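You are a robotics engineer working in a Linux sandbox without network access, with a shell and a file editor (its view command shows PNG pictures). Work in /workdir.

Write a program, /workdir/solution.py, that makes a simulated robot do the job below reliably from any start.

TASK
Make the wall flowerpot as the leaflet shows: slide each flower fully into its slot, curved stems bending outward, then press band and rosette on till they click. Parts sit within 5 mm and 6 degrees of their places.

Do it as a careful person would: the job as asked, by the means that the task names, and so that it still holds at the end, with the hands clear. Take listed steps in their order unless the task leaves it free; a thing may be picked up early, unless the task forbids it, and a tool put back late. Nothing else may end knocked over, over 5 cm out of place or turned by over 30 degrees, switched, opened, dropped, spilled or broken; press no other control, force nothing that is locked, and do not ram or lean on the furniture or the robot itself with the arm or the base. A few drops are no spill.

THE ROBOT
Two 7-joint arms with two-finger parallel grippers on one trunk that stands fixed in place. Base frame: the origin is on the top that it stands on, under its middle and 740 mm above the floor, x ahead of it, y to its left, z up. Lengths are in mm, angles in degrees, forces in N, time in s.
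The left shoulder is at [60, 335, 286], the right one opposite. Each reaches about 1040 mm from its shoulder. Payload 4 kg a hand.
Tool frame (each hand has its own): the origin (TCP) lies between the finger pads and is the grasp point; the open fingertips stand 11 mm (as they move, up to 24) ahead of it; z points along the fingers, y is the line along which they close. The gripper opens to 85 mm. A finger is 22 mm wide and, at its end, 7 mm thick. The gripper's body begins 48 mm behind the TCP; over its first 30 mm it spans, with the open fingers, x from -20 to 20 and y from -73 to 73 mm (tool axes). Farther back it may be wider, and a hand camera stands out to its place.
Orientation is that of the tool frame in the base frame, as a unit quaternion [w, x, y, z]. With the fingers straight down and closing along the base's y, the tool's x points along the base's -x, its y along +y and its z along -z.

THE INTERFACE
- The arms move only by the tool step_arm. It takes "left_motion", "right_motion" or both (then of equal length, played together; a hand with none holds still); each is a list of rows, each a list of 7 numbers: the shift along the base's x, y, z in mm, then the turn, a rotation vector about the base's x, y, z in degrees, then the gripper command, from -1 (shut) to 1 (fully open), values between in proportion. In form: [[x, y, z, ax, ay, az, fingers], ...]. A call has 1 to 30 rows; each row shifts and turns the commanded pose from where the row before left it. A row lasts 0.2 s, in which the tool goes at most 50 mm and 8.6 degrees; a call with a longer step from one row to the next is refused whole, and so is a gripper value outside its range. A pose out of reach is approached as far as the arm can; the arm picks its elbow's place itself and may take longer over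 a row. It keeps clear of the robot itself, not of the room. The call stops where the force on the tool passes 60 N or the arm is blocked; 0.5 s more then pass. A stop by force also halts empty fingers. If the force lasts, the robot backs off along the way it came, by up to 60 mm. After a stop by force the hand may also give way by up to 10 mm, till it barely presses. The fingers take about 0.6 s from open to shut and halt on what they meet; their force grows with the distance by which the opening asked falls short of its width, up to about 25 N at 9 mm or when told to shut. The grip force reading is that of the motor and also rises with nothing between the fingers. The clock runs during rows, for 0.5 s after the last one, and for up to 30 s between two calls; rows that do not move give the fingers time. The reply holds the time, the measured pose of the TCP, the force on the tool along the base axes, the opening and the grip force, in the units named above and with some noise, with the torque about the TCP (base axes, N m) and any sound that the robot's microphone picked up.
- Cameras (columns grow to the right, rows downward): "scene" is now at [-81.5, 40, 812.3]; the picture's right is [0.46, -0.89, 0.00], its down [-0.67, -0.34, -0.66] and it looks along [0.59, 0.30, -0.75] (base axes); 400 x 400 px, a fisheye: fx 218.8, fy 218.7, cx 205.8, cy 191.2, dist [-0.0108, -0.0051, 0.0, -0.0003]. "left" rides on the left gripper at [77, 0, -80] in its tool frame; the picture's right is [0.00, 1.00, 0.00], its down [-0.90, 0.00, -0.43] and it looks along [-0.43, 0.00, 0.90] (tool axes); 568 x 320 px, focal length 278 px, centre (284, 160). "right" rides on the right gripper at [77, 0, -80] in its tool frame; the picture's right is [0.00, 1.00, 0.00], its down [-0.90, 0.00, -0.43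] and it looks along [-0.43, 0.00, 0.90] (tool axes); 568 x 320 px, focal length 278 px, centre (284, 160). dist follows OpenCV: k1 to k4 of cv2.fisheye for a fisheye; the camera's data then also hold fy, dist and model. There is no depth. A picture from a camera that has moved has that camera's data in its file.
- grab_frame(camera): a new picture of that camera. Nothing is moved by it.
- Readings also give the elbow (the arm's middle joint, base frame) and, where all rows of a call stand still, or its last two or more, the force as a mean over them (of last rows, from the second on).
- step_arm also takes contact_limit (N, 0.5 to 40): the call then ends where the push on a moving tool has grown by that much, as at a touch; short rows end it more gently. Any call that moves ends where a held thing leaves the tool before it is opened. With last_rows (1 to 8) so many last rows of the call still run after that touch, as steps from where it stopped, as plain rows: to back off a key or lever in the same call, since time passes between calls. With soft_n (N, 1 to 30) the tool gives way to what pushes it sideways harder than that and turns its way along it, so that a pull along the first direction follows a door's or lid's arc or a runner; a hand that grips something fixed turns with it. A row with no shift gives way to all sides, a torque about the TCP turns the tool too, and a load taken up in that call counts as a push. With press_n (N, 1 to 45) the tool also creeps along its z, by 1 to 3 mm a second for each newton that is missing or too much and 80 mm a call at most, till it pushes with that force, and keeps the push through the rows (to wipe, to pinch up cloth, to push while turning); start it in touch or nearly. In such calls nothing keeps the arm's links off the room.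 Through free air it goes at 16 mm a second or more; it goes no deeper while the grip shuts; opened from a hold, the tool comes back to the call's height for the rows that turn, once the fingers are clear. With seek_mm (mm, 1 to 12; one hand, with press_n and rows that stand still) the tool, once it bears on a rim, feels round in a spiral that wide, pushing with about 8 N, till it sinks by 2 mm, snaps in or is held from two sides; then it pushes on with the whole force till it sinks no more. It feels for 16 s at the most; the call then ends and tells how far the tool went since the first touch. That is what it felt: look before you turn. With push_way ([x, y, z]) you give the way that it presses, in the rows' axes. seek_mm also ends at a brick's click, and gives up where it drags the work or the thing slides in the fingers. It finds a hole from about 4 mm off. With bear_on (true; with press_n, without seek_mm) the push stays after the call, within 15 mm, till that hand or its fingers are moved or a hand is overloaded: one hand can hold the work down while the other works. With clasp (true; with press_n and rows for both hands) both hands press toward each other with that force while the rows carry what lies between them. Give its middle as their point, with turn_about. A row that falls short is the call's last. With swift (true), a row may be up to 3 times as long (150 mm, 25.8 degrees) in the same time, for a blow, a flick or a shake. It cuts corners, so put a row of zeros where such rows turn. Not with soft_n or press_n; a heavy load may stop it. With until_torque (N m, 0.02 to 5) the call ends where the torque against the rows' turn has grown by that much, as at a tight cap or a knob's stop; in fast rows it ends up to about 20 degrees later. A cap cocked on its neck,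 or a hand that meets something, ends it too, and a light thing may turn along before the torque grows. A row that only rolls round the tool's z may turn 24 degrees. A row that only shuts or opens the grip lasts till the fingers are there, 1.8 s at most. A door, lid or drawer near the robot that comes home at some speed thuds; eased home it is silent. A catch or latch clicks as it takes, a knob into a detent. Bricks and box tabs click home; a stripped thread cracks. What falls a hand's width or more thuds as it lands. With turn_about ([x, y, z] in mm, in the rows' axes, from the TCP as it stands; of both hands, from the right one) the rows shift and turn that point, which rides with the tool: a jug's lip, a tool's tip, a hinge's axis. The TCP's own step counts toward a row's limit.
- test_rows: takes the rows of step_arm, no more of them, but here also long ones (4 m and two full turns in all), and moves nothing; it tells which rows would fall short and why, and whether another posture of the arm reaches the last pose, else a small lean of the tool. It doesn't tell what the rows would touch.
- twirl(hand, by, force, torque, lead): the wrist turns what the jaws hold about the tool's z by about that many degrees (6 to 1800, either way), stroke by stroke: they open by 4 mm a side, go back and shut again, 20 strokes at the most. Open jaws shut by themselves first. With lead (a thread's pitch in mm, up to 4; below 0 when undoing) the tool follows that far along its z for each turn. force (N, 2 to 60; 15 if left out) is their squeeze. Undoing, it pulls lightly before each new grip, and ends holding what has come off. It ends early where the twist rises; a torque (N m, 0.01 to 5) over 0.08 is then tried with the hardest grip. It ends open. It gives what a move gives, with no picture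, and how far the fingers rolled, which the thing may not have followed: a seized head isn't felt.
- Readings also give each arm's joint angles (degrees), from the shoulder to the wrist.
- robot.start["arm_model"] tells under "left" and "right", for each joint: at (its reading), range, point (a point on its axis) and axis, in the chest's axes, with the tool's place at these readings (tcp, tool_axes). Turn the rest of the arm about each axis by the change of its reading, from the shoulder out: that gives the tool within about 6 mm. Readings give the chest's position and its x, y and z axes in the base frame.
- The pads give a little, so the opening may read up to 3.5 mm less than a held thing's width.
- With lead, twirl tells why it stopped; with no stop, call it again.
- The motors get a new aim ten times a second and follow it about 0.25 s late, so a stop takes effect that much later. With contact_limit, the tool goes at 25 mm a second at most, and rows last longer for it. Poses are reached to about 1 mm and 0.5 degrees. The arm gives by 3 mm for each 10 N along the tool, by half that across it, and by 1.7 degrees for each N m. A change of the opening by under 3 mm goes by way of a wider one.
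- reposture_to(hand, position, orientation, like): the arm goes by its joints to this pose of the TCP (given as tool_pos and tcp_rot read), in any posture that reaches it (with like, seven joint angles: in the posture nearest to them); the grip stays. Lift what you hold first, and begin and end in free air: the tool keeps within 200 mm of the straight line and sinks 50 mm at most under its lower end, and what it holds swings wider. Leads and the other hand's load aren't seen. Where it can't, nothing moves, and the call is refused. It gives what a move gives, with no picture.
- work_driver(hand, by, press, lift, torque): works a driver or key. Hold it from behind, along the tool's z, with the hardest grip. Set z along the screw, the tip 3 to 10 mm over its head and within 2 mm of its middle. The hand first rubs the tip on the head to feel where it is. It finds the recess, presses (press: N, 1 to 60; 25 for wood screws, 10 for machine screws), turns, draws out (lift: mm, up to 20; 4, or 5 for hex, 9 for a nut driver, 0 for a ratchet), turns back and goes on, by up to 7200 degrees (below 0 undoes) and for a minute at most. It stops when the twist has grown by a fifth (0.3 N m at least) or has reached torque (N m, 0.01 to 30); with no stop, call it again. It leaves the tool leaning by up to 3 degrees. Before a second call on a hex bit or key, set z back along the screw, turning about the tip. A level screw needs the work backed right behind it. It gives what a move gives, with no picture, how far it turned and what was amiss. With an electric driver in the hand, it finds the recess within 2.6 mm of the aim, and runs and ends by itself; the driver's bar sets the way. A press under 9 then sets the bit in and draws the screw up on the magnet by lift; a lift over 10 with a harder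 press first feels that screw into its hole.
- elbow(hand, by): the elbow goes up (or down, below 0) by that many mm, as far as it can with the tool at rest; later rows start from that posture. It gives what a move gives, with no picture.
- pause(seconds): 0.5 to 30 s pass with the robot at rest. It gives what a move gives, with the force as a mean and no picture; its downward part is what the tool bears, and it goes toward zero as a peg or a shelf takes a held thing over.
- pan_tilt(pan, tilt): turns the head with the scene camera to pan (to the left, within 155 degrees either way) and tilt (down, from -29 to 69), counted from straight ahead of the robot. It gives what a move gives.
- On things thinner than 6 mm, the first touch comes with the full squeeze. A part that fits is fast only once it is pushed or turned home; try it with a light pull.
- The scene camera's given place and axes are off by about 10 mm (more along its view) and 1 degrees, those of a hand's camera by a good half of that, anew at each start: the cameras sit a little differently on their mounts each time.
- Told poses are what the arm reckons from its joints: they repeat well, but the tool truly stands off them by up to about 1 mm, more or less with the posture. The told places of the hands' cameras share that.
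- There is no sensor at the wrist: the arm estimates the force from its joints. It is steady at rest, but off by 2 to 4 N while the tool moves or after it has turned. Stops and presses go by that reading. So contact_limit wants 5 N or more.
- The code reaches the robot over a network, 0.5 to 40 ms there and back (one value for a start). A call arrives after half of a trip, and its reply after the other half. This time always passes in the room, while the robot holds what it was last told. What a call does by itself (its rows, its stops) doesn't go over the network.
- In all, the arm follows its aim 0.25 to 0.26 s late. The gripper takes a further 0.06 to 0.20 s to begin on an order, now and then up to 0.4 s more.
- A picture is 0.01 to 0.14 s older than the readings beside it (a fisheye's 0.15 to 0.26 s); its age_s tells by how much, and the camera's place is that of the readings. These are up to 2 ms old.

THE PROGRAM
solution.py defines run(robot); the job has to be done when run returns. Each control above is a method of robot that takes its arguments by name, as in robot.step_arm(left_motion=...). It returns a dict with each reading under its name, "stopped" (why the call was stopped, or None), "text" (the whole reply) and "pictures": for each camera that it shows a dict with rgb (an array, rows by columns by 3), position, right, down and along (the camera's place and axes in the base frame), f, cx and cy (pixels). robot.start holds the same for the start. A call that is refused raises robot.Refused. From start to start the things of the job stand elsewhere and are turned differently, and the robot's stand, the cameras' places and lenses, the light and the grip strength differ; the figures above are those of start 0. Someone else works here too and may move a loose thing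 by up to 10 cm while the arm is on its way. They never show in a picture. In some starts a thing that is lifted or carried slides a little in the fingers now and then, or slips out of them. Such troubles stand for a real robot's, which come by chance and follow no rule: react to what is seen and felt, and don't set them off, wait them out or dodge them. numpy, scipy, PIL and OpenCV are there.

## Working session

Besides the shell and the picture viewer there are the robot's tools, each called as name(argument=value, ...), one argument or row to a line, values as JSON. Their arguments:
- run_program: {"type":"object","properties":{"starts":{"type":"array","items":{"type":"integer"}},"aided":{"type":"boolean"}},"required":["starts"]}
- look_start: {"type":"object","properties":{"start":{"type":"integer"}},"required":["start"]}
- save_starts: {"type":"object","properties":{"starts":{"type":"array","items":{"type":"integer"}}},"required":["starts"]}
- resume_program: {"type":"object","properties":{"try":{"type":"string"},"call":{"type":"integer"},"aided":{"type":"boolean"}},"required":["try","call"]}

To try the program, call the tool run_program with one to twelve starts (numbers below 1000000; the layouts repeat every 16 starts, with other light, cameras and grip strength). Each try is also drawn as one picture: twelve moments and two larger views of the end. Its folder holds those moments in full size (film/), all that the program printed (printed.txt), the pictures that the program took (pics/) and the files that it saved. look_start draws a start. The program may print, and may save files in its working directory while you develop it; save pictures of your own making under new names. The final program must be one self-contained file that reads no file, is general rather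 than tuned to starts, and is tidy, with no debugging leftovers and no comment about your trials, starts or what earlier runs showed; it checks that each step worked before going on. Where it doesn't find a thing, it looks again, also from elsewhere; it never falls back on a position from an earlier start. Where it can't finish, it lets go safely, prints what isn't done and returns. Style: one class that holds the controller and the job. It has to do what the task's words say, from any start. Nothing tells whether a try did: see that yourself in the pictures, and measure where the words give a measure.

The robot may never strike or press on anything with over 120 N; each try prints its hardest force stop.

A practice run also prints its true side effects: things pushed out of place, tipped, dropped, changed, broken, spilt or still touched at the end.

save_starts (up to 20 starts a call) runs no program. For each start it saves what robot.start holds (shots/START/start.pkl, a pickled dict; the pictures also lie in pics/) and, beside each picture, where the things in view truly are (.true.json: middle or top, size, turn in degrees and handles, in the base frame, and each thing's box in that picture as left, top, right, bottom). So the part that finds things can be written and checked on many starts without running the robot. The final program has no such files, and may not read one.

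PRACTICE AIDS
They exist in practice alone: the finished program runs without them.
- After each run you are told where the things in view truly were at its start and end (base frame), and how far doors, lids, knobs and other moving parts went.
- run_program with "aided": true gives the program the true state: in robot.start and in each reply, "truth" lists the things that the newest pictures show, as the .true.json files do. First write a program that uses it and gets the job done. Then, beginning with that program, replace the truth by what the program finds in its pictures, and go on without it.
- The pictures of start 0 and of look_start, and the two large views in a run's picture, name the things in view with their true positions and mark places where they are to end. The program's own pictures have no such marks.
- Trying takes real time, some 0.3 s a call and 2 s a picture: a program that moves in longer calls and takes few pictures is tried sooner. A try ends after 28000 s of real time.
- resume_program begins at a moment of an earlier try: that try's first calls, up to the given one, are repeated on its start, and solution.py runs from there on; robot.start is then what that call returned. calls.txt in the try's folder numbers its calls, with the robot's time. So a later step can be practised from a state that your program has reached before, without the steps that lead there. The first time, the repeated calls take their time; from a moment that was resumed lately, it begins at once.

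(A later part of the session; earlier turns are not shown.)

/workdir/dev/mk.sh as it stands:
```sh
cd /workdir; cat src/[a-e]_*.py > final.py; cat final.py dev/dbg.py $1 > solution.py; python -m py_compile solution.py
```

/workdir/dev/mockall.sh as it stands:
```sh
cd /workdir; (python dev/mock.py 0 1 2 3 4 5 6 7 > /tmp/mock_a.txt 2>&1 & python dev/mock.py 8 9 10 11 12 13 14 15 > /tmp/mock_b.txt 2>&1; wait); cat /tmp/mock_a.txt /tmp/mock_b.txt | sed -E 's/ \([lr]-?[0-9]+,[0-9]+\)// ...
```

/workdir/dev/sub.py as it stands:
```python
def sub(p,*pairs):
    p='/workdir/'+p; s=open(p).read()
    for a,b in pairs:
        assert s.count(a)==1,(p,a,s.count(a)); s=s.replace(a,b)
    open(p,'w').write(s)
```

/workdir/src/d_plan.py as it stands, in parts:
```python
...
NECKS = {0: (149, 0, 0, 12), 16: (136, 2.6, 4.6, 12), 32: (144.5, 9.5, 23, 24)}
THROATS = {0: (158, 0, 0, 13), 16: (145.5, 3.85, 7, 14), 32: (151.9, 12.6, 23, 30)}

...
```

```bash
cd /workdir && grep -n "SETBACK" runs/048_start214/log.txt; awk '/> bring left aster/{c++} c==1' runs/048_start214/log.txt | cut -c1-190 | head -75
```

```text
88:  SETBACK InterruptedError('the right aster has slipped out of the fingers')
120:  SETBACK InterruptedError('the pot has slipped out of the fingers')
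153:  SETBACK InterruptedError('the pot has slipped out of the fingers')
447:  SETBACK InterruptedError('the right tulip has slipped out of the fingers')
613:  SETBACK InterruptedError('the left aster has slipped out of the fingers')
  > bring left aster
    > carry left aster {hand=left grip={stance=[151.9 12.6 23.0 26.1 0.0]} goal=[352.0 159.1 -88.3]}
      > find left left aster [227.7 644.1 -148.8 91.1 0.0]
        . 349 repo r 651.80 [289.4, -690.2, 300.4] F [1.0, -2.2, -4.2] op 85.20
        . 350 repo l 654.70 [247.8, 644.3, 177.4] F [2.2, -0.5, 2.3] op 0.00
        . 351 step l 656.00 [248.0, 644.6, 177.4] F [0.1, -2.3, 1.2] op 85.20
        pic p068 left
        fit left aster {pose=[377.0 678.0 -172.0] score=1.00 seen=1.00 spread=0.32} moved [-0.6 0.3 -0.2] lift 0.00
      > take left left aster {stance=[151.9 12.6 23.0 26.1 0.0]}
        . 353 repo l 658.40 [228.5, 644.1, 86.0] F [1.4, -0.6, 2.5] op 85.20
        pic p069 left
        fit left aster {pose=[377.2 678.0 -171.9] score=0.97 seen=0.86 spread=0.31} moved [-0.3 -0.0 0.0] lift 0.00
        . 355 step l 659.60 [228.9, 644.3, 86.0] F [1.2, -0.9, 1.9] op 42.30
        . 356 step l 660.50 [227.9, 644.1, 51.8] F [0.3, 0.7, 2.2] op 42.30
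        . 357 step l 662.00 [228.4, 643.9, 25.9] F [0.5, -0.2, -2.4] op 42.30 contact_limit=8
        . 358 step l 663.90 [228.4, 643.9, 26.1] F [0.4, -0.3, -2.0] op 28.50
      . 359 step l 665.60 [228.8, 643.8, 91.3] F [-0.9, 0.1, -1.5] op 28.50
      . 360 repo l 668.40 [251.7, 547.3, 90.9] F [0.5, 0.2, -1.2] op 28.50
      . 361 repo l 671.50 [274.9, 450.1, 90.6] F [2.0, -0.6, -1.3] op 23.10
  SETBACK InterruptedError('the left aster has slipped out of the fingers')
> let_go
  . 362 step l 674.50 [274.4, 449.9, 38.0] F [-0.8, 0.5, -0.8] op 23.10 contact_limit=8 STOP the force on the tool changed by as much as w
  . 363 step l 675.50 [274.7, 450.0, 38.0] F [0.4, -1.4, 0.9] op 23.10 contact_limit=8 STOP the force on the tool changed by as much as w
  . 364 step l 676.40 [274.6, 450.0, 37.9] F [-0.2, -1.6, -0.2] op 41.70
  . 365 step l 677.50 [274.8, 450.1, 98.1] F [-0.4, -1.8, 0.8] op 41.70
  . 366 step l 678.60 [275.1, 450.3, 98.3] F [-0.8, -2.3, 2.0] op 85.20
> advance
  @call 366
  > find left left aster [274.7 450.0 -90.2 98.0 0.2]
    . 367 repo l 683.50 [284.8, 467.6, 177.6] F [1.1, -2.1, 1.9] op 85.20
    pic p070 left
    > sight_stray {hand=left} left aster
      fit left aster {pose=[330.6 583.7 -115.9] score=0.97 seen=1.00 spread=0.38} moved [-2.2 5.6 -1.9] lift 12.00
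      fit left aster {pose=[330.6 583.8 -115.9] score=0.97 seen=1.00 spread=0.38} moved [-0.0 -0.0 -0.0] lift 12.00
    < sight_stray True
> advance
  @call 368
  > lift_off left aster
    > put_aside left aster
      > carry left aster {hand=left grip={stance=[147.0 9.5 23.0 28.5 -20.0]} goal=[340.0 600.0 -145.9]}
        > find left left aster [275.0 447.3 -92.9 93.5 -20.0]
          . 369 repo l 689.80 [289.3, 511.3, 195.4] F [-1.5, -1.6, 0.6] op 85.20
          pic p071 left
          > sight_stray {hand=left} left aster
            fit left aster {pose=[330.0 584.5 -115.6] score=0.97 seen=1.00 spread=0.51} moved [-0.8 3.3 -1.6] lift 12.00
            fit left aster {pose=[330.2 584.4 -115.7] score=0.97 seen=1.00 spread=0.50} moved [0.0 0.2 -0.1] lift 12.00
          < sight_stray True
        > take left left aster {stance=[147.0 9.5 23.0 28.5 -20.0]}
          . 371 repo l 692.90 [275.1, 447.4, 100.4] F [0.2, -0.7, 2.2] op 85.20
          pic p072 left
          fit left aster {pose=[326.8 586.5 -114.2] score=0.92 seen=0.81 spread=0.48} moved [-0.4 -4.0 1.6] lift 12.00
          . 373 step l 694.60 [275.0, 447.6, 100.4] F [-0.1, -1.0, 2.0] op 42.30
          . 374 step l 695.50 [275.1, 448.6, 66.3] F [0.0, -2.3, 0.7] op 42.30
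          . 375 step l 697.80 [275.1, 448.4, 31.4] F [-0.3, 0.9, 1.6] op 42.90 contact_limit=8 STOP the force on the tool changed by as much as w
          . 376 step l 698.90 [275.2, 448.5, 32.0] F [-1.1, 0.7, 4.0] op 27.30
        . 377 step l 700.60 [275.2, 448.8, 93.0] F [0.2, 1.8, 0.2] op 27.30
        . 378 repo l 703.40 [224.1, 509.5, 93.8] F [-0.4, 0.5, -0.3] op 27.30
      < carry True
      > put_down left aster {hand=left grip={stance=[147.0 9.5 23.0 28.5 -20.0]} goal=[340.0 600.0 -145.9]}
        . 379 step l 706.50 [223.6, 509.1, 29.1] F [1.5, 1.0, 2.0] op 27.30 contact_limit=8
        . 380 step l 707.40 [223.6, 509.1, 29.0] F [1.1, 0.8, 1.4] op 41.70
        . 381 step l 708.50 [223.5, 509.9, 89.8] F [0.7, -0.3, 1.6] op 41.70
        . 382 step l 709.60 [223.6, 510.0, 88.9] F [2.0, -0.4, 1.6] op 85.20
        > find left left aster [223.6 509.6 -122.9 89.0 -20.0]
          . 383 repo l 711.20 [268.1, 557.9, 195.2] F [0.4, 0.3, -0.3] op 85.20
          pic p073 left
          > sight_stray {hand=left} left aster
            fit left aster {pose=[346.1 585.0 -148.0] score=0.99 seen=1.00 spread=0.39} moved [12.2 2.0 2.0] lift 0.00
            fit left aster {pose=[345.9 584.9 -147.9] score=0.98 seen=1.00 spread=0.42} moved [0.2 -0.1 0.1] lift 0.00
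          < sight_stray True
> advance
  @call 384
  > find left band [268.0 557.7 -122.9 195.0 0.0]
    . 385 repo l 713.90 [320.6, 481.4, 217.6] F [1.3, 0.1, 1.1] op 85.20
    pic p074 left
```

```bash
cd /workdir && cat > /tmp/ed.py <<'EOF'
exec(open('/workdir/dev/sub.py').read())
sub('src/d_plan.py',
('THROATS = {0: (158, 0, 0, 13), 16: (145.5, 3.85, 7, 14), 32: (151.9, 12.6, 23, 30)}',
 'THROATS = {0: (158, 0, 0, 15), 16: (145.5, 3.85, 7, 15), 32: (151.9, 12.6, 23, 28.5)}'),
)
EOF
python /tmp/ed.py && sh dev/mk.sh && sh dev/mockall.sh | cut -c1-150 && cp final.py solution.py && awk 'length>120' solution.py | wc -l && python -m pyflakes solution.py 2>&1 | head
```

```text
0 8+1s [355. 520. 120.] p/l P:rt/l ya/l lt/l rt/l P:la/l-20 la/l ra/l-20 b/l r/l
1 4+1s [295. 500. 105.] p/l12 P:la/l ya/l20 lt/l-20 rt/l la/l P:ra/r-20 ra/l20 b/l-20 r/l
2 5+1s [160. 200. -15.] P:r/l-20 p/r ya/l-20 lt/l rt/l20 la/l-20 ra/r b/l20 r/l-20
3 6+4s [ 310.  260. -120.] P:lt/l-20 P:ra/r-20 p/l P:b/l ya/l lt/l-20 P:rt/l20 rt/r-20 la/l ra/r-20 b/l r/l
4 7+2s [310.   20.  112.5] p/l ya/l-20 lt/l-20 rt/l-20S la/l-20 P:r/l ra/l b/l r/l
5 4+4s [175. 560. 105.] P:la/l p/l12 P:rt/l ya/l lt/l-20 rt/l la/l P:ra/r ra/l20 P:b/l b/l r/l20
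6 5+3s [ 310.  260. -120.] P:lt/r P:ra/l-20 p/l P:b/l-20 ya/l lt/r P:rt/l20 rt/r la/l ra/r-20 b/l-20 r/l-20
7 11+2s [190.  520.   67.5] p/l12 P:la/l P:r/l ya/l lt/l-20 rt/l la/l ra/l-20 b/l r/l20
8 8+6s [ 340.  260. -120.] P:lt/r p/l P:b/l ya/l lt/r P:rt/l20 rt/r la/l P:ra/l20 ra/r-20 b/r r/r20
9 9+2s [190.  500.   67.5] P:r/l p/l12 P:la/l ya/l lt/l-20 rt/l la/l ra/l20 P:b/r b/l20 r/l20
10 10+1s [190. 220.   0.] P:r/r20 p/r ya/l lt/l rt/l20 la/l-20 ra/r b/r-20 r/r20
11 3+2s [205.  540.   97.5] P:rt/l-20 P:la/l [carry5] p/l12 ya/l P:lt/r lt/l-20 rt/l20 la/l [carry5] ra/l-20 b/l r/l20
12 9+2s [ 310.  240. -120.] p/l12 P:lt/l P:ra/r-20 ya/l lt/l [carry10] rt/l la/l-20 ra/r-20 b/l r/r-20
13 3+1s [190. 540.  75.] p/l12 P:la/l ya/l-20 lt/l-20 rt/l la/l [s_for5] ra/l-20 b/l r/l20
14 5+3s [190.  500.   67.5] p/l-12 P:rt/l [s_for10] [carry10] ya/l20 P:lt/r lt/l-20 P:la/l rt/l la/l ra/l-20 b/l20 r/l20
15 10+2s [355.  60. 120.] P:b/l p/l P:lt/l-20 P:ra/l-20 ya/l-20 lt/l-20 rt/l la/l-20 ra/l b/l r/l
0
python3.13: No module named pyflakes
```

run_program(
  starts=[224,225,226,227,228,229,230,231],
)

```text
start 224: the program ran to its end; ended at 1157 s after 574 calls; force stops 0; side effects: none; picture: runs/049_start224/film.png
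truly, at the start (base frame, mm): slotted flowerpot middle [338.0, 402.0, 19.0], turned -101.0 degrees; aster stem middle [163.0, 484.0, 11.0], turned 16.0 degrees; tulip stem middle [255.0, 77.0, 11.0], turned 91.0 degrees; aster stem middle [219.0, 803.0, 11.0], turned 84.0 degrees; tulip stem middle [265.0, 688.0, 11.0], turned 93.0 degrees; aster stem middle [177.0, 194.0, 11.0], turned 78.0 degrees; scalloped rim band middle [190.0, -67.0, 6.0], turned 123.0 degrees; foam rosette middle [303.0, -6.0, 8.0], turned 7.0 degrees
truly, at the end (base frame, mm): slotted flowerpot middle [306.0, 528.0, 19.0], turned 22.0 degrees; aster stem middle [172.0, 546.0, 11.0], turned 54.0 degrees; tulip stem middle [197.0, 603.0, 11.0], turned 38.0 degrees; aster stem middle [258.0, 645.0, 11.0], turned 23.0 degrees; tulip stem middle [332.0, 658.0, 11.0], turned 6.0 degrees; aster stem middle [393.0, 634.0, 11.0], turned -11.0 degrees; scalloped rim band middle [294.0, 559.0, 35.0], turned 22.0 degrees; foam rosette middle [313.0, 511.0, 37.0], turned 130.0 degrees
Setback: the left aster is not between the fingers
The flowerpot is finished.

start 225: the program ran to its end; ended at 1118 s after 592 calls; force stops 0; side effects: none; picture: runs/049_start225/film.png
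truly, at the start (base frame, mm): slotted flowerpot middle [204.0, 542.0, 19.0], turned -11.0 degrees; aster stem middle [224.0, 710.0, 11.0], turned 115.0 degrees; tulip stem middle [304.0, 250.0, 11.0], turned 86.0 degrees; aster stem middle [306.0, 999.0, 11.0], turned 85.0 degrees; tulip stem middle [253.0, 888.0, 11.0], turned 88.0 degrees; aster stem middle [250.0, 381.0, 11.0], turned 72.0 degrees; scalloped rim band middle [184.0, 115.0, 6.0], turned -52.0 degrees; foam rosette middle [412.0, 513.0, 8.0], turned -143.0 degrees; folded white t-shirt middle [301.0, -125.0, 30.0], turned 91.0 degrees; folded blue t-shirt middle [306.0, -119.0, 10.0], turned 89.0 degrees
truly, at the end (base frame, mm): slotted flowerpot middle [304.0, 525.0, 19.0], turned 12.0 degrees; aster stem middle [176.0, 567.0, 11.0], turned 43.0 degrees; tulip stem middle [212.0, 620.0, 11.0], turned 27.0 degrees; aster stem middle [279.0, 649.0, 11.0], turned 11.0 degrees; tulip stem middle [353.0, 648.0, 11.0], turned -5.0 degrees; aster stem middle [407.0, 614.0, 11.0], turned -21.0 degrees; scalloped rim band middle [297.0, 557.0, 35.0], turned 12.0 degrees; foam rosette middle [308.0, 507.0, 37.0], turned -25.0 degrees; leaflet middle [-96.0, 680.0, 133.0], turned 82.0 degrees
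Setback: the left aster is not between the fingers
Setback: the rosette does not go onto its pegs
The flowerpot is finished.

start 226: the program ran to its end; ended at 886 s after 444 calls; force stops 0; side effects: none; picture: runs/049_start226/film.png
truly, at the start (base frame, mm): slotted flowerpot middle [347.0, 164.0, 19.0], turned 81.0 degrees; aster stem middle [322.0, 332.0, 11.0], turned 85.0 degrees; tulip stem middle [301.0, -102.0, 11.0], turned 89.0 degrees; aster stem middle [201.0, 546.0, 11.0], turned 99.0 degrees; tulip stem middle [278.0, 445.0, 11.0], turned 85.0 degrees; aster stem middle [246.0, -9.0, 11.0], turned 98.0 degrees; scalloped rim band middle [287.0, -286.0, 6.0], turned 72.0 degrees; foam rosette middle [195.0, 150.0, 8.0], turned -37.0 degrees
truly, at the end (base frame, mm): slotted flowerpot middle [353.0, -57.0, 19.0], turned -123.0 degrees; aster stem middle [482.0, 5.0, 10.0], turned -90.0 degrees; tulip stem middle [492.0, -54.0, 9.0], turned -105.0 degrees; aster stem middle [471.0, -126.0, 8.0], turned -120.0 degrees; tulip stem middle [406.0, -178.0, 11.0], turned -139.0 degrees; aster stem middle [204.0, -54.0, 11.0], turned -170.0 degrees; scalloped rim band middle [287.0, -286.0, 6.0], turned 72.0 degrees; foam rosette middle [80.0, 60.0, 8.0], turned -40.0 degrees; folded white t-shirt middle [301.0, -525.0, 30.0], turned 91.0 degrees; folded blue t-shirt middle [306.0, -519.0, 10.0], turned 89.0 degrees
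Setback: the right aster has slipped out of the fingers
Setback: the right tulip has slipped out of the fingers
Setback: the right tulip is not between the fingers
Setback: the right tulip is not in line with its slot
Stopped: the right tulip would fall off the table
Not done: right tulip, right aster, band, rosette

start 227: the program ran to its end; ended at 1021 s after 517 calls; force stops 0; side effects: none; picture: runs/049_start227/film.png
truly, at the start (base frame, mm): slotted flowerpot middle [285.0, 534.0, 19.0], turned 161.0 degrees; aster stem middle [279.0, 686.0, 11.0], turned -86.0 degrees; tulip stem middle [247.0, 195.0, 11.0], turned 102.0 degrees; aster stem middle [222.0, 972.0, 11.0], turned 86.0 degrees; tulip stem middle [199.0, 848.0, 11.0], turned 74.0 degrees; aster stem middle [264.0, 316.0, 11.0], turned 92.0 degrees; scalloped rim band middle [230.0, 38.0, 6.0], turned -124.0 degrees; foam rosette middle [66.0, 608.0, 8.0], turned -113.0 degrees; folded white t-shirt middle [251.0, -175.0, 30.0], turned 91.0 degrees; folded blue t-shirt middle [256.0, -169.0, 10.0], turned 89.0 degrees
truly, at the end (base frame, mm): slotted flowerpot middle [309.0, 259.0, 19.0], turned 151.0 degrees; aster stem middle [378.0, 143.0, 11.0], turned -177.0 degrees; tulip stem middle [318.0, 127.0, 11.0], turned 166.0 degrees; aster stem middle [248.0, 148.0, 11.0], turned 150.0 degrees; tulip stem middle [193.0, 197.0, 11.0], turned 135.0 degrees; aster stem middle [173.0, 260.0, 11.0], turned 117.0 degrees; scalloped rim band middle [293.0, 230.0, 35.0], turned 150.0 degrees; foam rosette middle [318.0, 275.0, 37.0], turned 115.0 degrees; leaflet middle [-97.0, 664.0, 133.0], turned 96.0 degrees
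The flowerpot is finished.

start 228: the program ran to its end; ended at 892 s after 425 calls; force stops 0; side effects: none; picture: runs/049_start228/film.png
truly, at the start (base frame, mm): slotted flowerpot middle [231.0, 140.0, 19.0], turned -92.0 degrees; aster stem middle [442.0, 340.0, 11.0], turned 167.0 degrees; tulip stem middle [230.0, -153.0, 11.0], turned 90.0 degrees; aster stem middle [222.0, 605.0, 11.0], turned 91.0 degrees; tulip stem middle [223.0, 449.0, 11.0], turned 66.0 degrees; aster stem middle [301.0, -71.0, 11.0], turned 90.0 degrees; scalloped rim band middle [350.0, -221.0, 6.0], turned -178.0 degrees; foam rosette middle [393.0, 142.0, 8.0], turned 34.0 degrees
truly, at the end (base frame, mm): slotted flowerpot middle [308.0, 24.0, 19.0], turned 23.0 degrees; aster stem middle [174.0, 38.0, 11.0], turned 57.0 degrees; tulip stem middle [197.0, 96.0, 11.0], turned 40.0 degrees; aster stem middle [257.0, 140.0, 11.0], turned 23.0 degrees; tulip stem middle [330.0, 154.0, 11.0], turned 8.0 degrees; aster stem middle [392.0, 132.0, 11.0], turned -10.0 degrees; scalloped rim band middle [295.0, 54.0, 35.0], turned 23.0 degrees; foam rosette middle [316.0, 7.0, 37.0], turned 131.0 degrees; folded white t-shirt middle [301.0, -525.0, 30.0], turned 91.0 degrees; folded blue t-shirt middle [306.0, -519.0, 10.0], turned 89.0 degrees
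The flowerpot is finished.

start 229: the program ran to its end; ended at 304 s after 130 calls; force stops 0; side effects: none; picture: runs/049_start229/film.png
truly, at the start (base frame, mm): slotted flowerpot middle [267.0, 480.0, 19.0], turned -176.0 degrees; aster stem middle [177.0, 629.0, 11.0], turned 77.0 degrees; tulip stem middle [162.0, 111.0, 11.0], turned 93.0 degrees; aster stem middle [155.0, 872.0, 11.0], turned 88.0 degrees; tulip stem middle [239.0, 751.0, 11.0], turned 101.0 degrees; aster stem middle [137.0, 223.0, 11.0], turned 88.0 degrees; scalloped rim band middle [159.0, -45.0, 6.0], turned 146.0 degrees; foam rosette middle [307.0, 353.0, 8.0], turned -146.0 degrees; folded white t-shirt middle [251.0, -275.0, 30.0], turned 91.0 degrees; folded blue t-shirt middle [256.0, -269.0, 10.0], turned 89.0 degrees
truly, at the end (base frame, mm): slotted flowerpot middle [138.0, 489.0, 19.0], turned 8.0 degrees; aster stem middle [-56.0, 654.0, 11.0], turned 46.0 degrees; tulip stem middle [162.0, 111.0, 11.0], turned 93.0 degrees; aster stem middle [163.0, 690.0, 11.0], turned 8.0 degrees; tulip stem middle [351.0, 619.0, 11.0], turned 176.0 degrees; aster stem middle [137.0, 223.0, 11.0], turned 88.0 degrees; scalloped rim band middle [159.0, -45.0, 6.0], turned 146.0 degrees; foam rosette middle [307.0, 353.0, 8.0], turned -146.0 degrees
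Setback: the yellow aster is not in line with its slot
Stopped: there is no way to move the pot
Not done: yellow aster, left tulip, right tulip, left aster, right aster, band, rosette

start 230: the program ran to its end; ended at 1153 s after 603 calls; force stops 0; side effects: none; picture: runs/049_start230/film.png
truly, at the start (base frame, mm): slotted flowerpot middle [281.0, 504.0, 19.0], turned -4.0 degrees; aster stem middle [273.0, 637.0, 11.0], turned 98.0 degrees; tulip stem middle [158.0, 238.0, 11.0], turned -90.0 degrees; aster stem middle [151.0, 947.0, 11.0], turned 82.0 degrees; tulip stem middle [253.0, 834.0, 11.0], turned 96.0 degrees; aster stem middle [262.0, 342.0, 11.0], turned 85.0 degrees; scalloped rim band middle [240.0, 52.0, 6.0], turned -166.0 degrees; foam rosette middle [98.0, 553.0, 8.0], turned 134.0 degrees; folded white t-shirt middle [251.0, -175.0, 30.0], turned 91.0 degrees; folded blue t-shirt middle [256.0, -169.0, 10.0], turned 89.0 degrees
truly, at the end (base frame, mm): slotted flowerpot middle [310.0, 261.0, 19.0], turned 150.0 degrees; aster stem middle [379.0, 145.0, 11.0], turned -177.0 degrees; tulip stem middle [318.0, 128.0, 11.0], turned 167.0 degrees; aster stem middle [248.0, 150.0, 11.0], turned 151.0 degrees; tulip stem middle [192.0, 199.0, 11.0], turned 135.0 degrees; aster stem middle [173.0, 261.0, 11.0], turned 118.0 degrees; scalloped rim band middle [293.0, 233.0, 35.0], turned 150.0 degrees; foam rosette middle [318.0, 277.0, 37.0], turned -29.0 degrees; leaflet middle [-67.0, 628.0, 133.0], turned 94.0 degrees
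Setback: the left tulip has slipped out of the fingers
Setback: the right aster has slipped out of the fingers
Setback: the yellow aster is not in line with its slot
Setback: the rosette has slipped out of the fingers
The flowerpot is finished.

start 231: the program ran to its end; ended at 904 s after 460 calls; force stops 0; side effects: none; picture: runs/049_start231/film.png
truly, at the start (base frame, mm): slotted flowerpot middle [366.0, 558.0, 19.0], turned 94.0 degrees; aster stem middle [288.0, 778.0, 11.0], turned 92.0 degrees; tulip stem middle [260.0, 294.0, 11.0], turned 86.0 degrees; aster stem middle [262.0, 987.0, 11.0], turned 96.0 degrees; tulip stem middle [244.0, 876.0, 11.0], turned 91.0 degrees; aster stem middle [278.0, 387.0, 11.0], turned 95.0 degrees; scalloped rim band middle [226.0, 113.0, 6.0], turned 114.0 degrees; foam rosette middle [220.0, 611.0, 8.0], turned -129.0 degrees; folded white t-shirt middle [301.0, -125.0, 30.0], turned 91.0 degrees; folded blue t-shirt middle [306.0, -119.0, 10.0], turned 89.0 degrees; leaflet middle [-59.0, 647.0, 133.0], turned 106.0 degrees
truly, at the end (base frame, mm): slotted flowerpot middle [194.0, 525.0, 19.0], turned -23.0 degrees; aster stem middle [111.0, 633.0, 11.0], turned 10.0 degrees; tulip stem middle [171.0, 656.0, 11.0], turned -7.0 degrees; aster stem middle [241.0, 643.0, 11.0], turned -22.0 degrees; tulip stem middle [303.0, 599.0, 11.0], turned -39.0 degrees; aster stem middle [329.0, 541.0, 11.0], turned -55.0 degrees; scalloped rim band middle [207.0, 556.0, 35.0], turned -23.0 degrees; foam rosette middle [187.0, 509.0, 37.0], turned -59.0 degrees; leaflet middle [-59.0, 647.0, 133.0], turned 106.0 degrees
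The flowerpot is finished.
```

View /workdir/runs/049_start226/film.png

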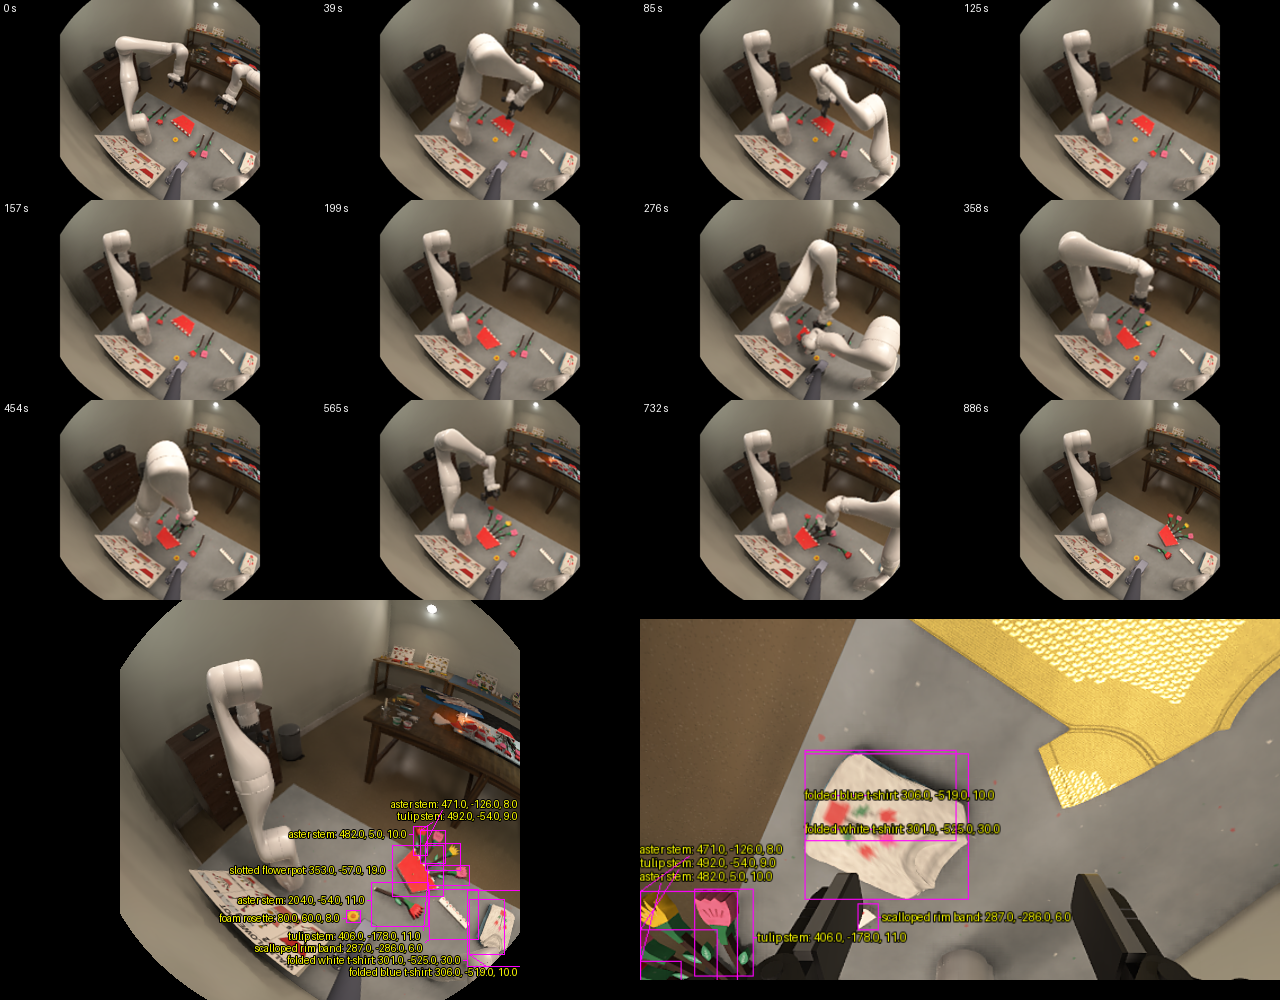

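View /workdir/runs/049_start229/film.png

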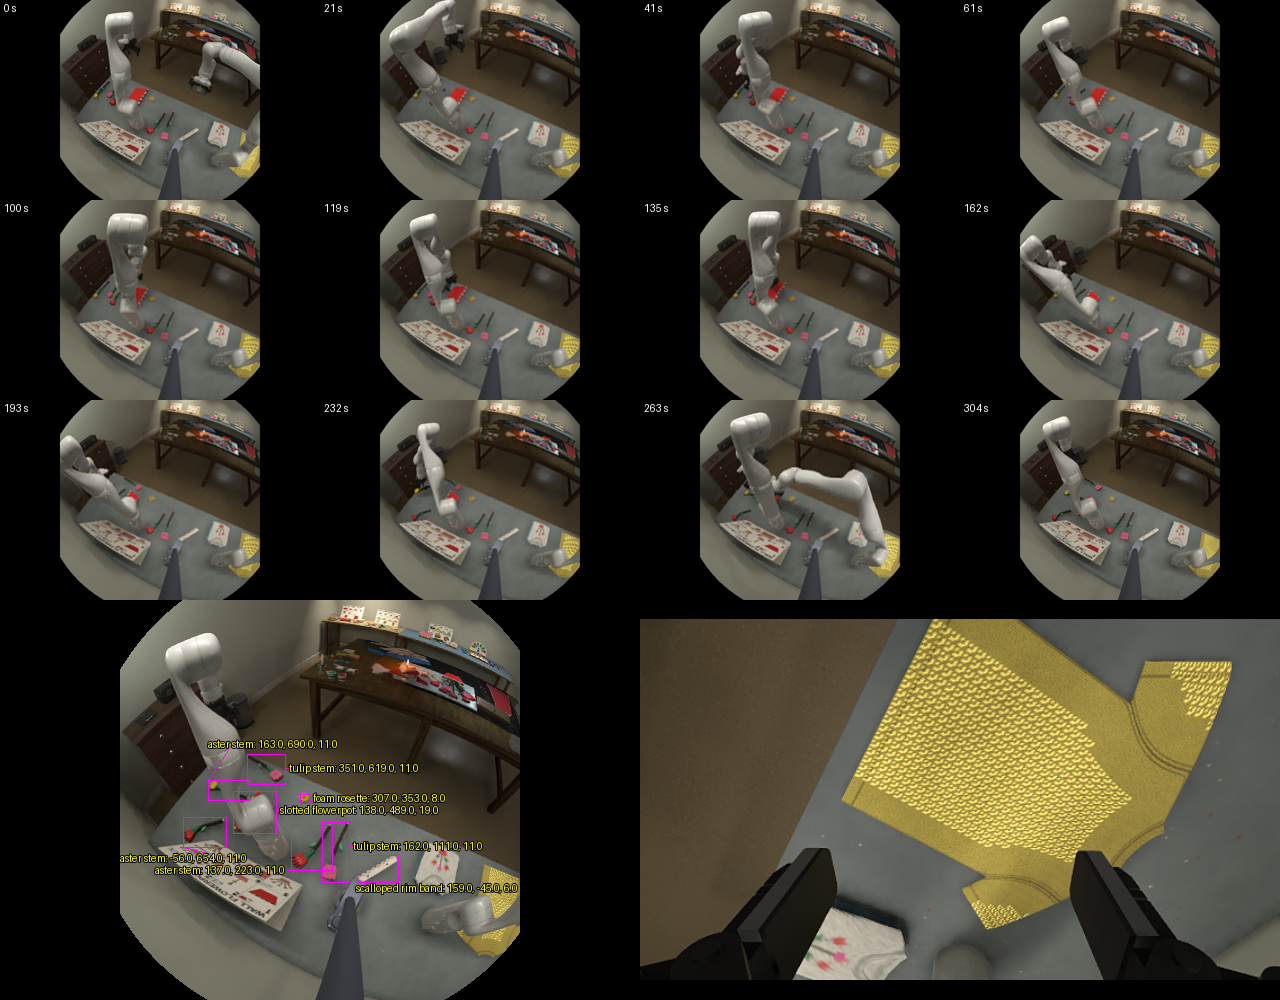

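```bash
cd /workdir; cp final.py dev/v049.py; tail -45 runs/049_start229/calls.txt | cut -c1-200; ls runs/049_start229/pics | tail -20
```

```text
86 205.4 s reposture_to
87 207.6 s reposture_to
88 210.7 s step_arm
89 211.7 s step_arm
90 212.8 s step_arm
91 213.9 s step_arm
92 215.5 s reposture_to
93 215.5 s grab_frame
94 218.8 s reposture_to
95 218.8 s grab_frame
96 222.7 s reposture_to
97 222.8 s grab_frame
98 224.2 s step_arm
99 225.1 s step_arm
100 226.6 s step_arm
101 227.8 s step_arm
102 229.5 s step_arm
103 232.0 s reposture_to
104 234.5 s reposture_to
105 237.7 s step_arm
106 239.2 s step_arm
107 240.3 s step_arm
108 241.6 s step_arm
109 245.5 s reposture_to
110 245.6 s grab_frame
111 256.1 s reposture_to
112 256.1 s grab_frame
113 262.7 s reposture_to
114 263.6 s step_arm
115 263.6 s grab_frame
116 265.0 s step_arm
117 265.9 s step_arm
118 268.2 s step_arm
119 269.9 s step_arm
120 270.8 s reposture_to
121 270.8 s grab_frame
122 272.1 s step_arm
123 273.9 s step_arm
124 279.0 s reposture_to
125 281.4 s reposture_to
126 281.4 s grab_frame
127 291.5 s reposture_to
128 297.4 s reposture_to
129 297.4 s grab_frame
130 304.4 s reposture_to
102_left.json
102_left.png
116_left.json
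116_left.png
119_left.json
119_left.png
121_left.json
121_left.png
136_left.json
136_left.png
138_left.json
138_left.png
142_right.json
142_right.png
148_left.json
148_left.png
154_right.json
154_right.png
158_left.json
158_left.png
```

```bash
cd /workdir && cat dev/mont.py; tail -100 runs/049_start226/calls.txt | awk '{printf "%s %s %s; ", $1,$2,substr($4,1,4)}'; echo; ls runs/049_start226/pics | grep png | tail -24; cat runs/049_start226/pics/$(ls runs/049_start226/pics | grep json | tail -1); cat dev/mkres.sh dev/res.py
```

```text
import sys
from PIL import Image
# usage: mont.py out cols scale files...
out,cols,sc=sys.argv[1],int(sys.argv[2]),float(sys.argv[3]); fs=sys.argv[4:]
ims=[Image.open(f).convert('RGB') for f in fs]
w=int(max(i.width for i in ims)*sc); h=int(max(i.height for i in ims)*sc)
W=Image.new('RGB',(w*cols,h*((len(ims)+cols-1)//cols)))
for k,i in enumerate(ims): W.paste(i.resize((int(i.width*sc),int(i.height*sc)),Image.LANCZOS),((k%cols)*w,(k//cols)*h))
W.save(out)
345 707.3 step; 346 708.5 step; 347 709.6 step; 348 710.7 step; 349 712.9 repo; 350 713.0 grab; 351 715.4 repo; 352 715.4 grab; 353 723.8 repo; 354 729.1 repo; 355 729.1 grab; 356 731.3 repo; 357 731.3 grab; 358 732.5 step; 359 733.4 step; 360 735.0 step; 361 736.1 step; 362 737.8 step; 363 738.8 step; 364 739.9 step; 365 741.9 repo; 366 741.9 grab; 367 743.9 repo; 368 743.9 grab; 369 746.8 repo; 370 746.8 grab; 371 748.8 step; 372 749.7 step; 373 751.7 step; 374 752.7 step; 375 754.4 step; 376 755.9 repo; 377 759.3 step; 378 760.3 step; 379 761.2 step; 380 762.7 step; 381 764.7 repo; 382 764.7 grab; 383 767.9 repo; 384 767.9 grab; 385 782.2 repo; 386 782.3 grab; 387 796.2 repo; 388 796.2 grab; 389 798.4 repo; 390 798.5 grab; 391 800.0 step; 392 801.0 step; 393 802.5 step; 394 803.5 step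; 395 804.4 step; 396 805.5 step; 397 806.9 step; 398 808.9 repo; 399 808.9 grab; 400 815.4 repo; 401 820.8 repo; 402 820.8 grab; 403 823.0 repo; 404 823.0 grab; 405 824.3 step; 406 825.3 step; 407 826.8 step; 408 828.0 step; 409 829.5 step; 410 830.8 repo; 411 832.2 repo; 412 835.4 step; 413 836.6 step; 414 837.5 step; 415 838.6 step; 416 840.0 step; 417 841.4 repo; 418 841.4 grab; 419 843.8 repo; 420 843.8 grab; 421 845.8 repo; 422 845.8 grab; 423 847.4 repo; 424 847.4 grab; 425 848.9 step; 426 849.9 step; 427 851.4 step; 428 852.6 step; 429 854.3 step; 430 856.0 repo; 431 859.1 step; 432 860.5 step; 433 861.8 step; 434 863.0 step; 435 864.5 repo; 436 864.5 grab; 437 870.3 repo; 438 877.0 repo; 439 877.1 grab; 440 878.2 repo; 441 878.2 grab; 442 880.4 repo; 443 880.4 grab; 444 886.4 repo; 
380_left.png
392_left.png
394_left.png
397_right.png
399_right.png
409_right.png
411_right.png
413_right.png
425_right.png
427_right.png
430_right.png
432_right.png
434_right.png
443_right.png
446_left.png
448_left.png
463_left.png
465_left.png
467_left.png
469_left.png
481_left.png
485_right.png
487_right.png
489_right.png
{"position": [442.9, -235.7, 274.8], "right": [-0.9445, -0.3285, 0.0001], "down": [-0.323, 0.9289, 0.1809], "along": [-0.0594, 0.1709, -0.9835], "f": 278.1, "cx": 284.0, "cy": 160.0, "age_s": 0.016}# usage: mkres.sh statefile script
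cd /workdir; python - "$1" > /tmp/st.py <<'P'
import sys,zlib,base64
print("import zlib,base64\nSTATE=zlib.decompress(base64.b64decode(%r))"%base64.b64encode(zlib.compress(open(sys.argv[1],'rb').read())))
P
sh dev/mk.sh "dev/res.py /tmp/st.py $2"

def RESUME(robot, path):
    r = _R(robot); j = Florist(r); j.__dict__.update(pickle.loads(path)); j.table['poses'] = j.poses; j.clicked = set(j.clicked); return j
def TRUE(j, hand, *words):
    j.shoot(hand); LOG('TRUE', *[(t['name'][:9], t['centre'], t['yaw'], 'tilt', t['tilt'], t['foot_top_z']) for t in j.robot.truth if any(w in t['name'] for w in words) and np.hypot(*np.subtract(t['centre'][:2], j.stance[hand][:2])) < 200])
```

```bash
cd /workdir/runs/049_start226/pics && python /workdir/dev/mont.py /tmp/m1.png 3 0.8 $(ls *.png | tail -21)
```

```text
(no output)
```

View /tmp/m1.png

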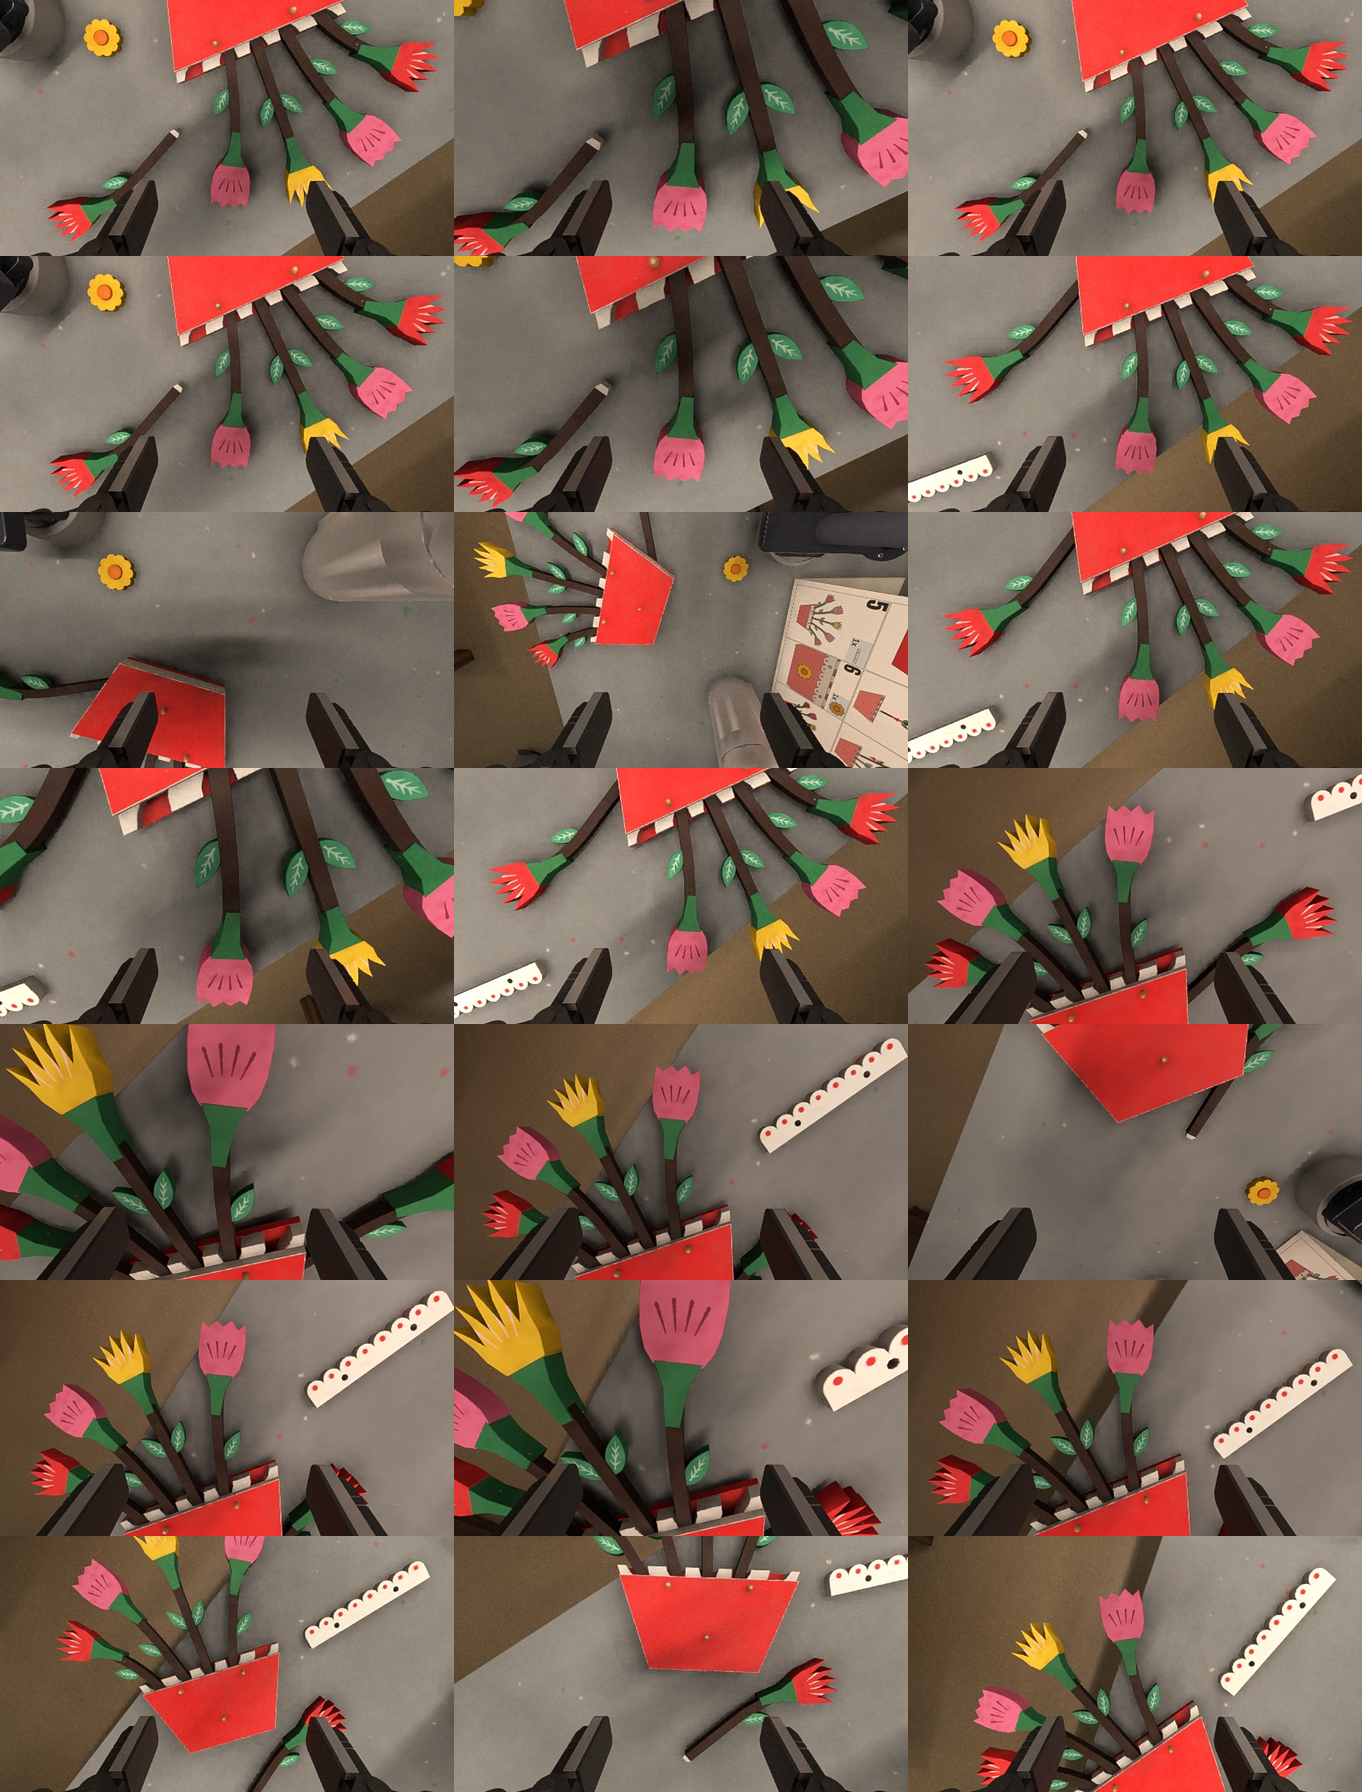

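```bash
cd /workdir/runs/049_start226/pics && ls *.png | tail -39 | head -18 | tr '\n' ' '; python /workdir/dev/mont.py /tmp/m1.png 3 0.8 $(ls *.png | tail -39 | head -18); cd /workdir; sh dev/mk.sh
```

```text
286_left.png 292_left.png 294_left.png 310_left.png 312_left.png 316_right.png 322_left.png 324_left.png 336_left.png 338_left.png 350_left.png 357_right.png 359_right.png 374_right.png 377_left.png 380_left.png 392_left.png 394_left.png 
```

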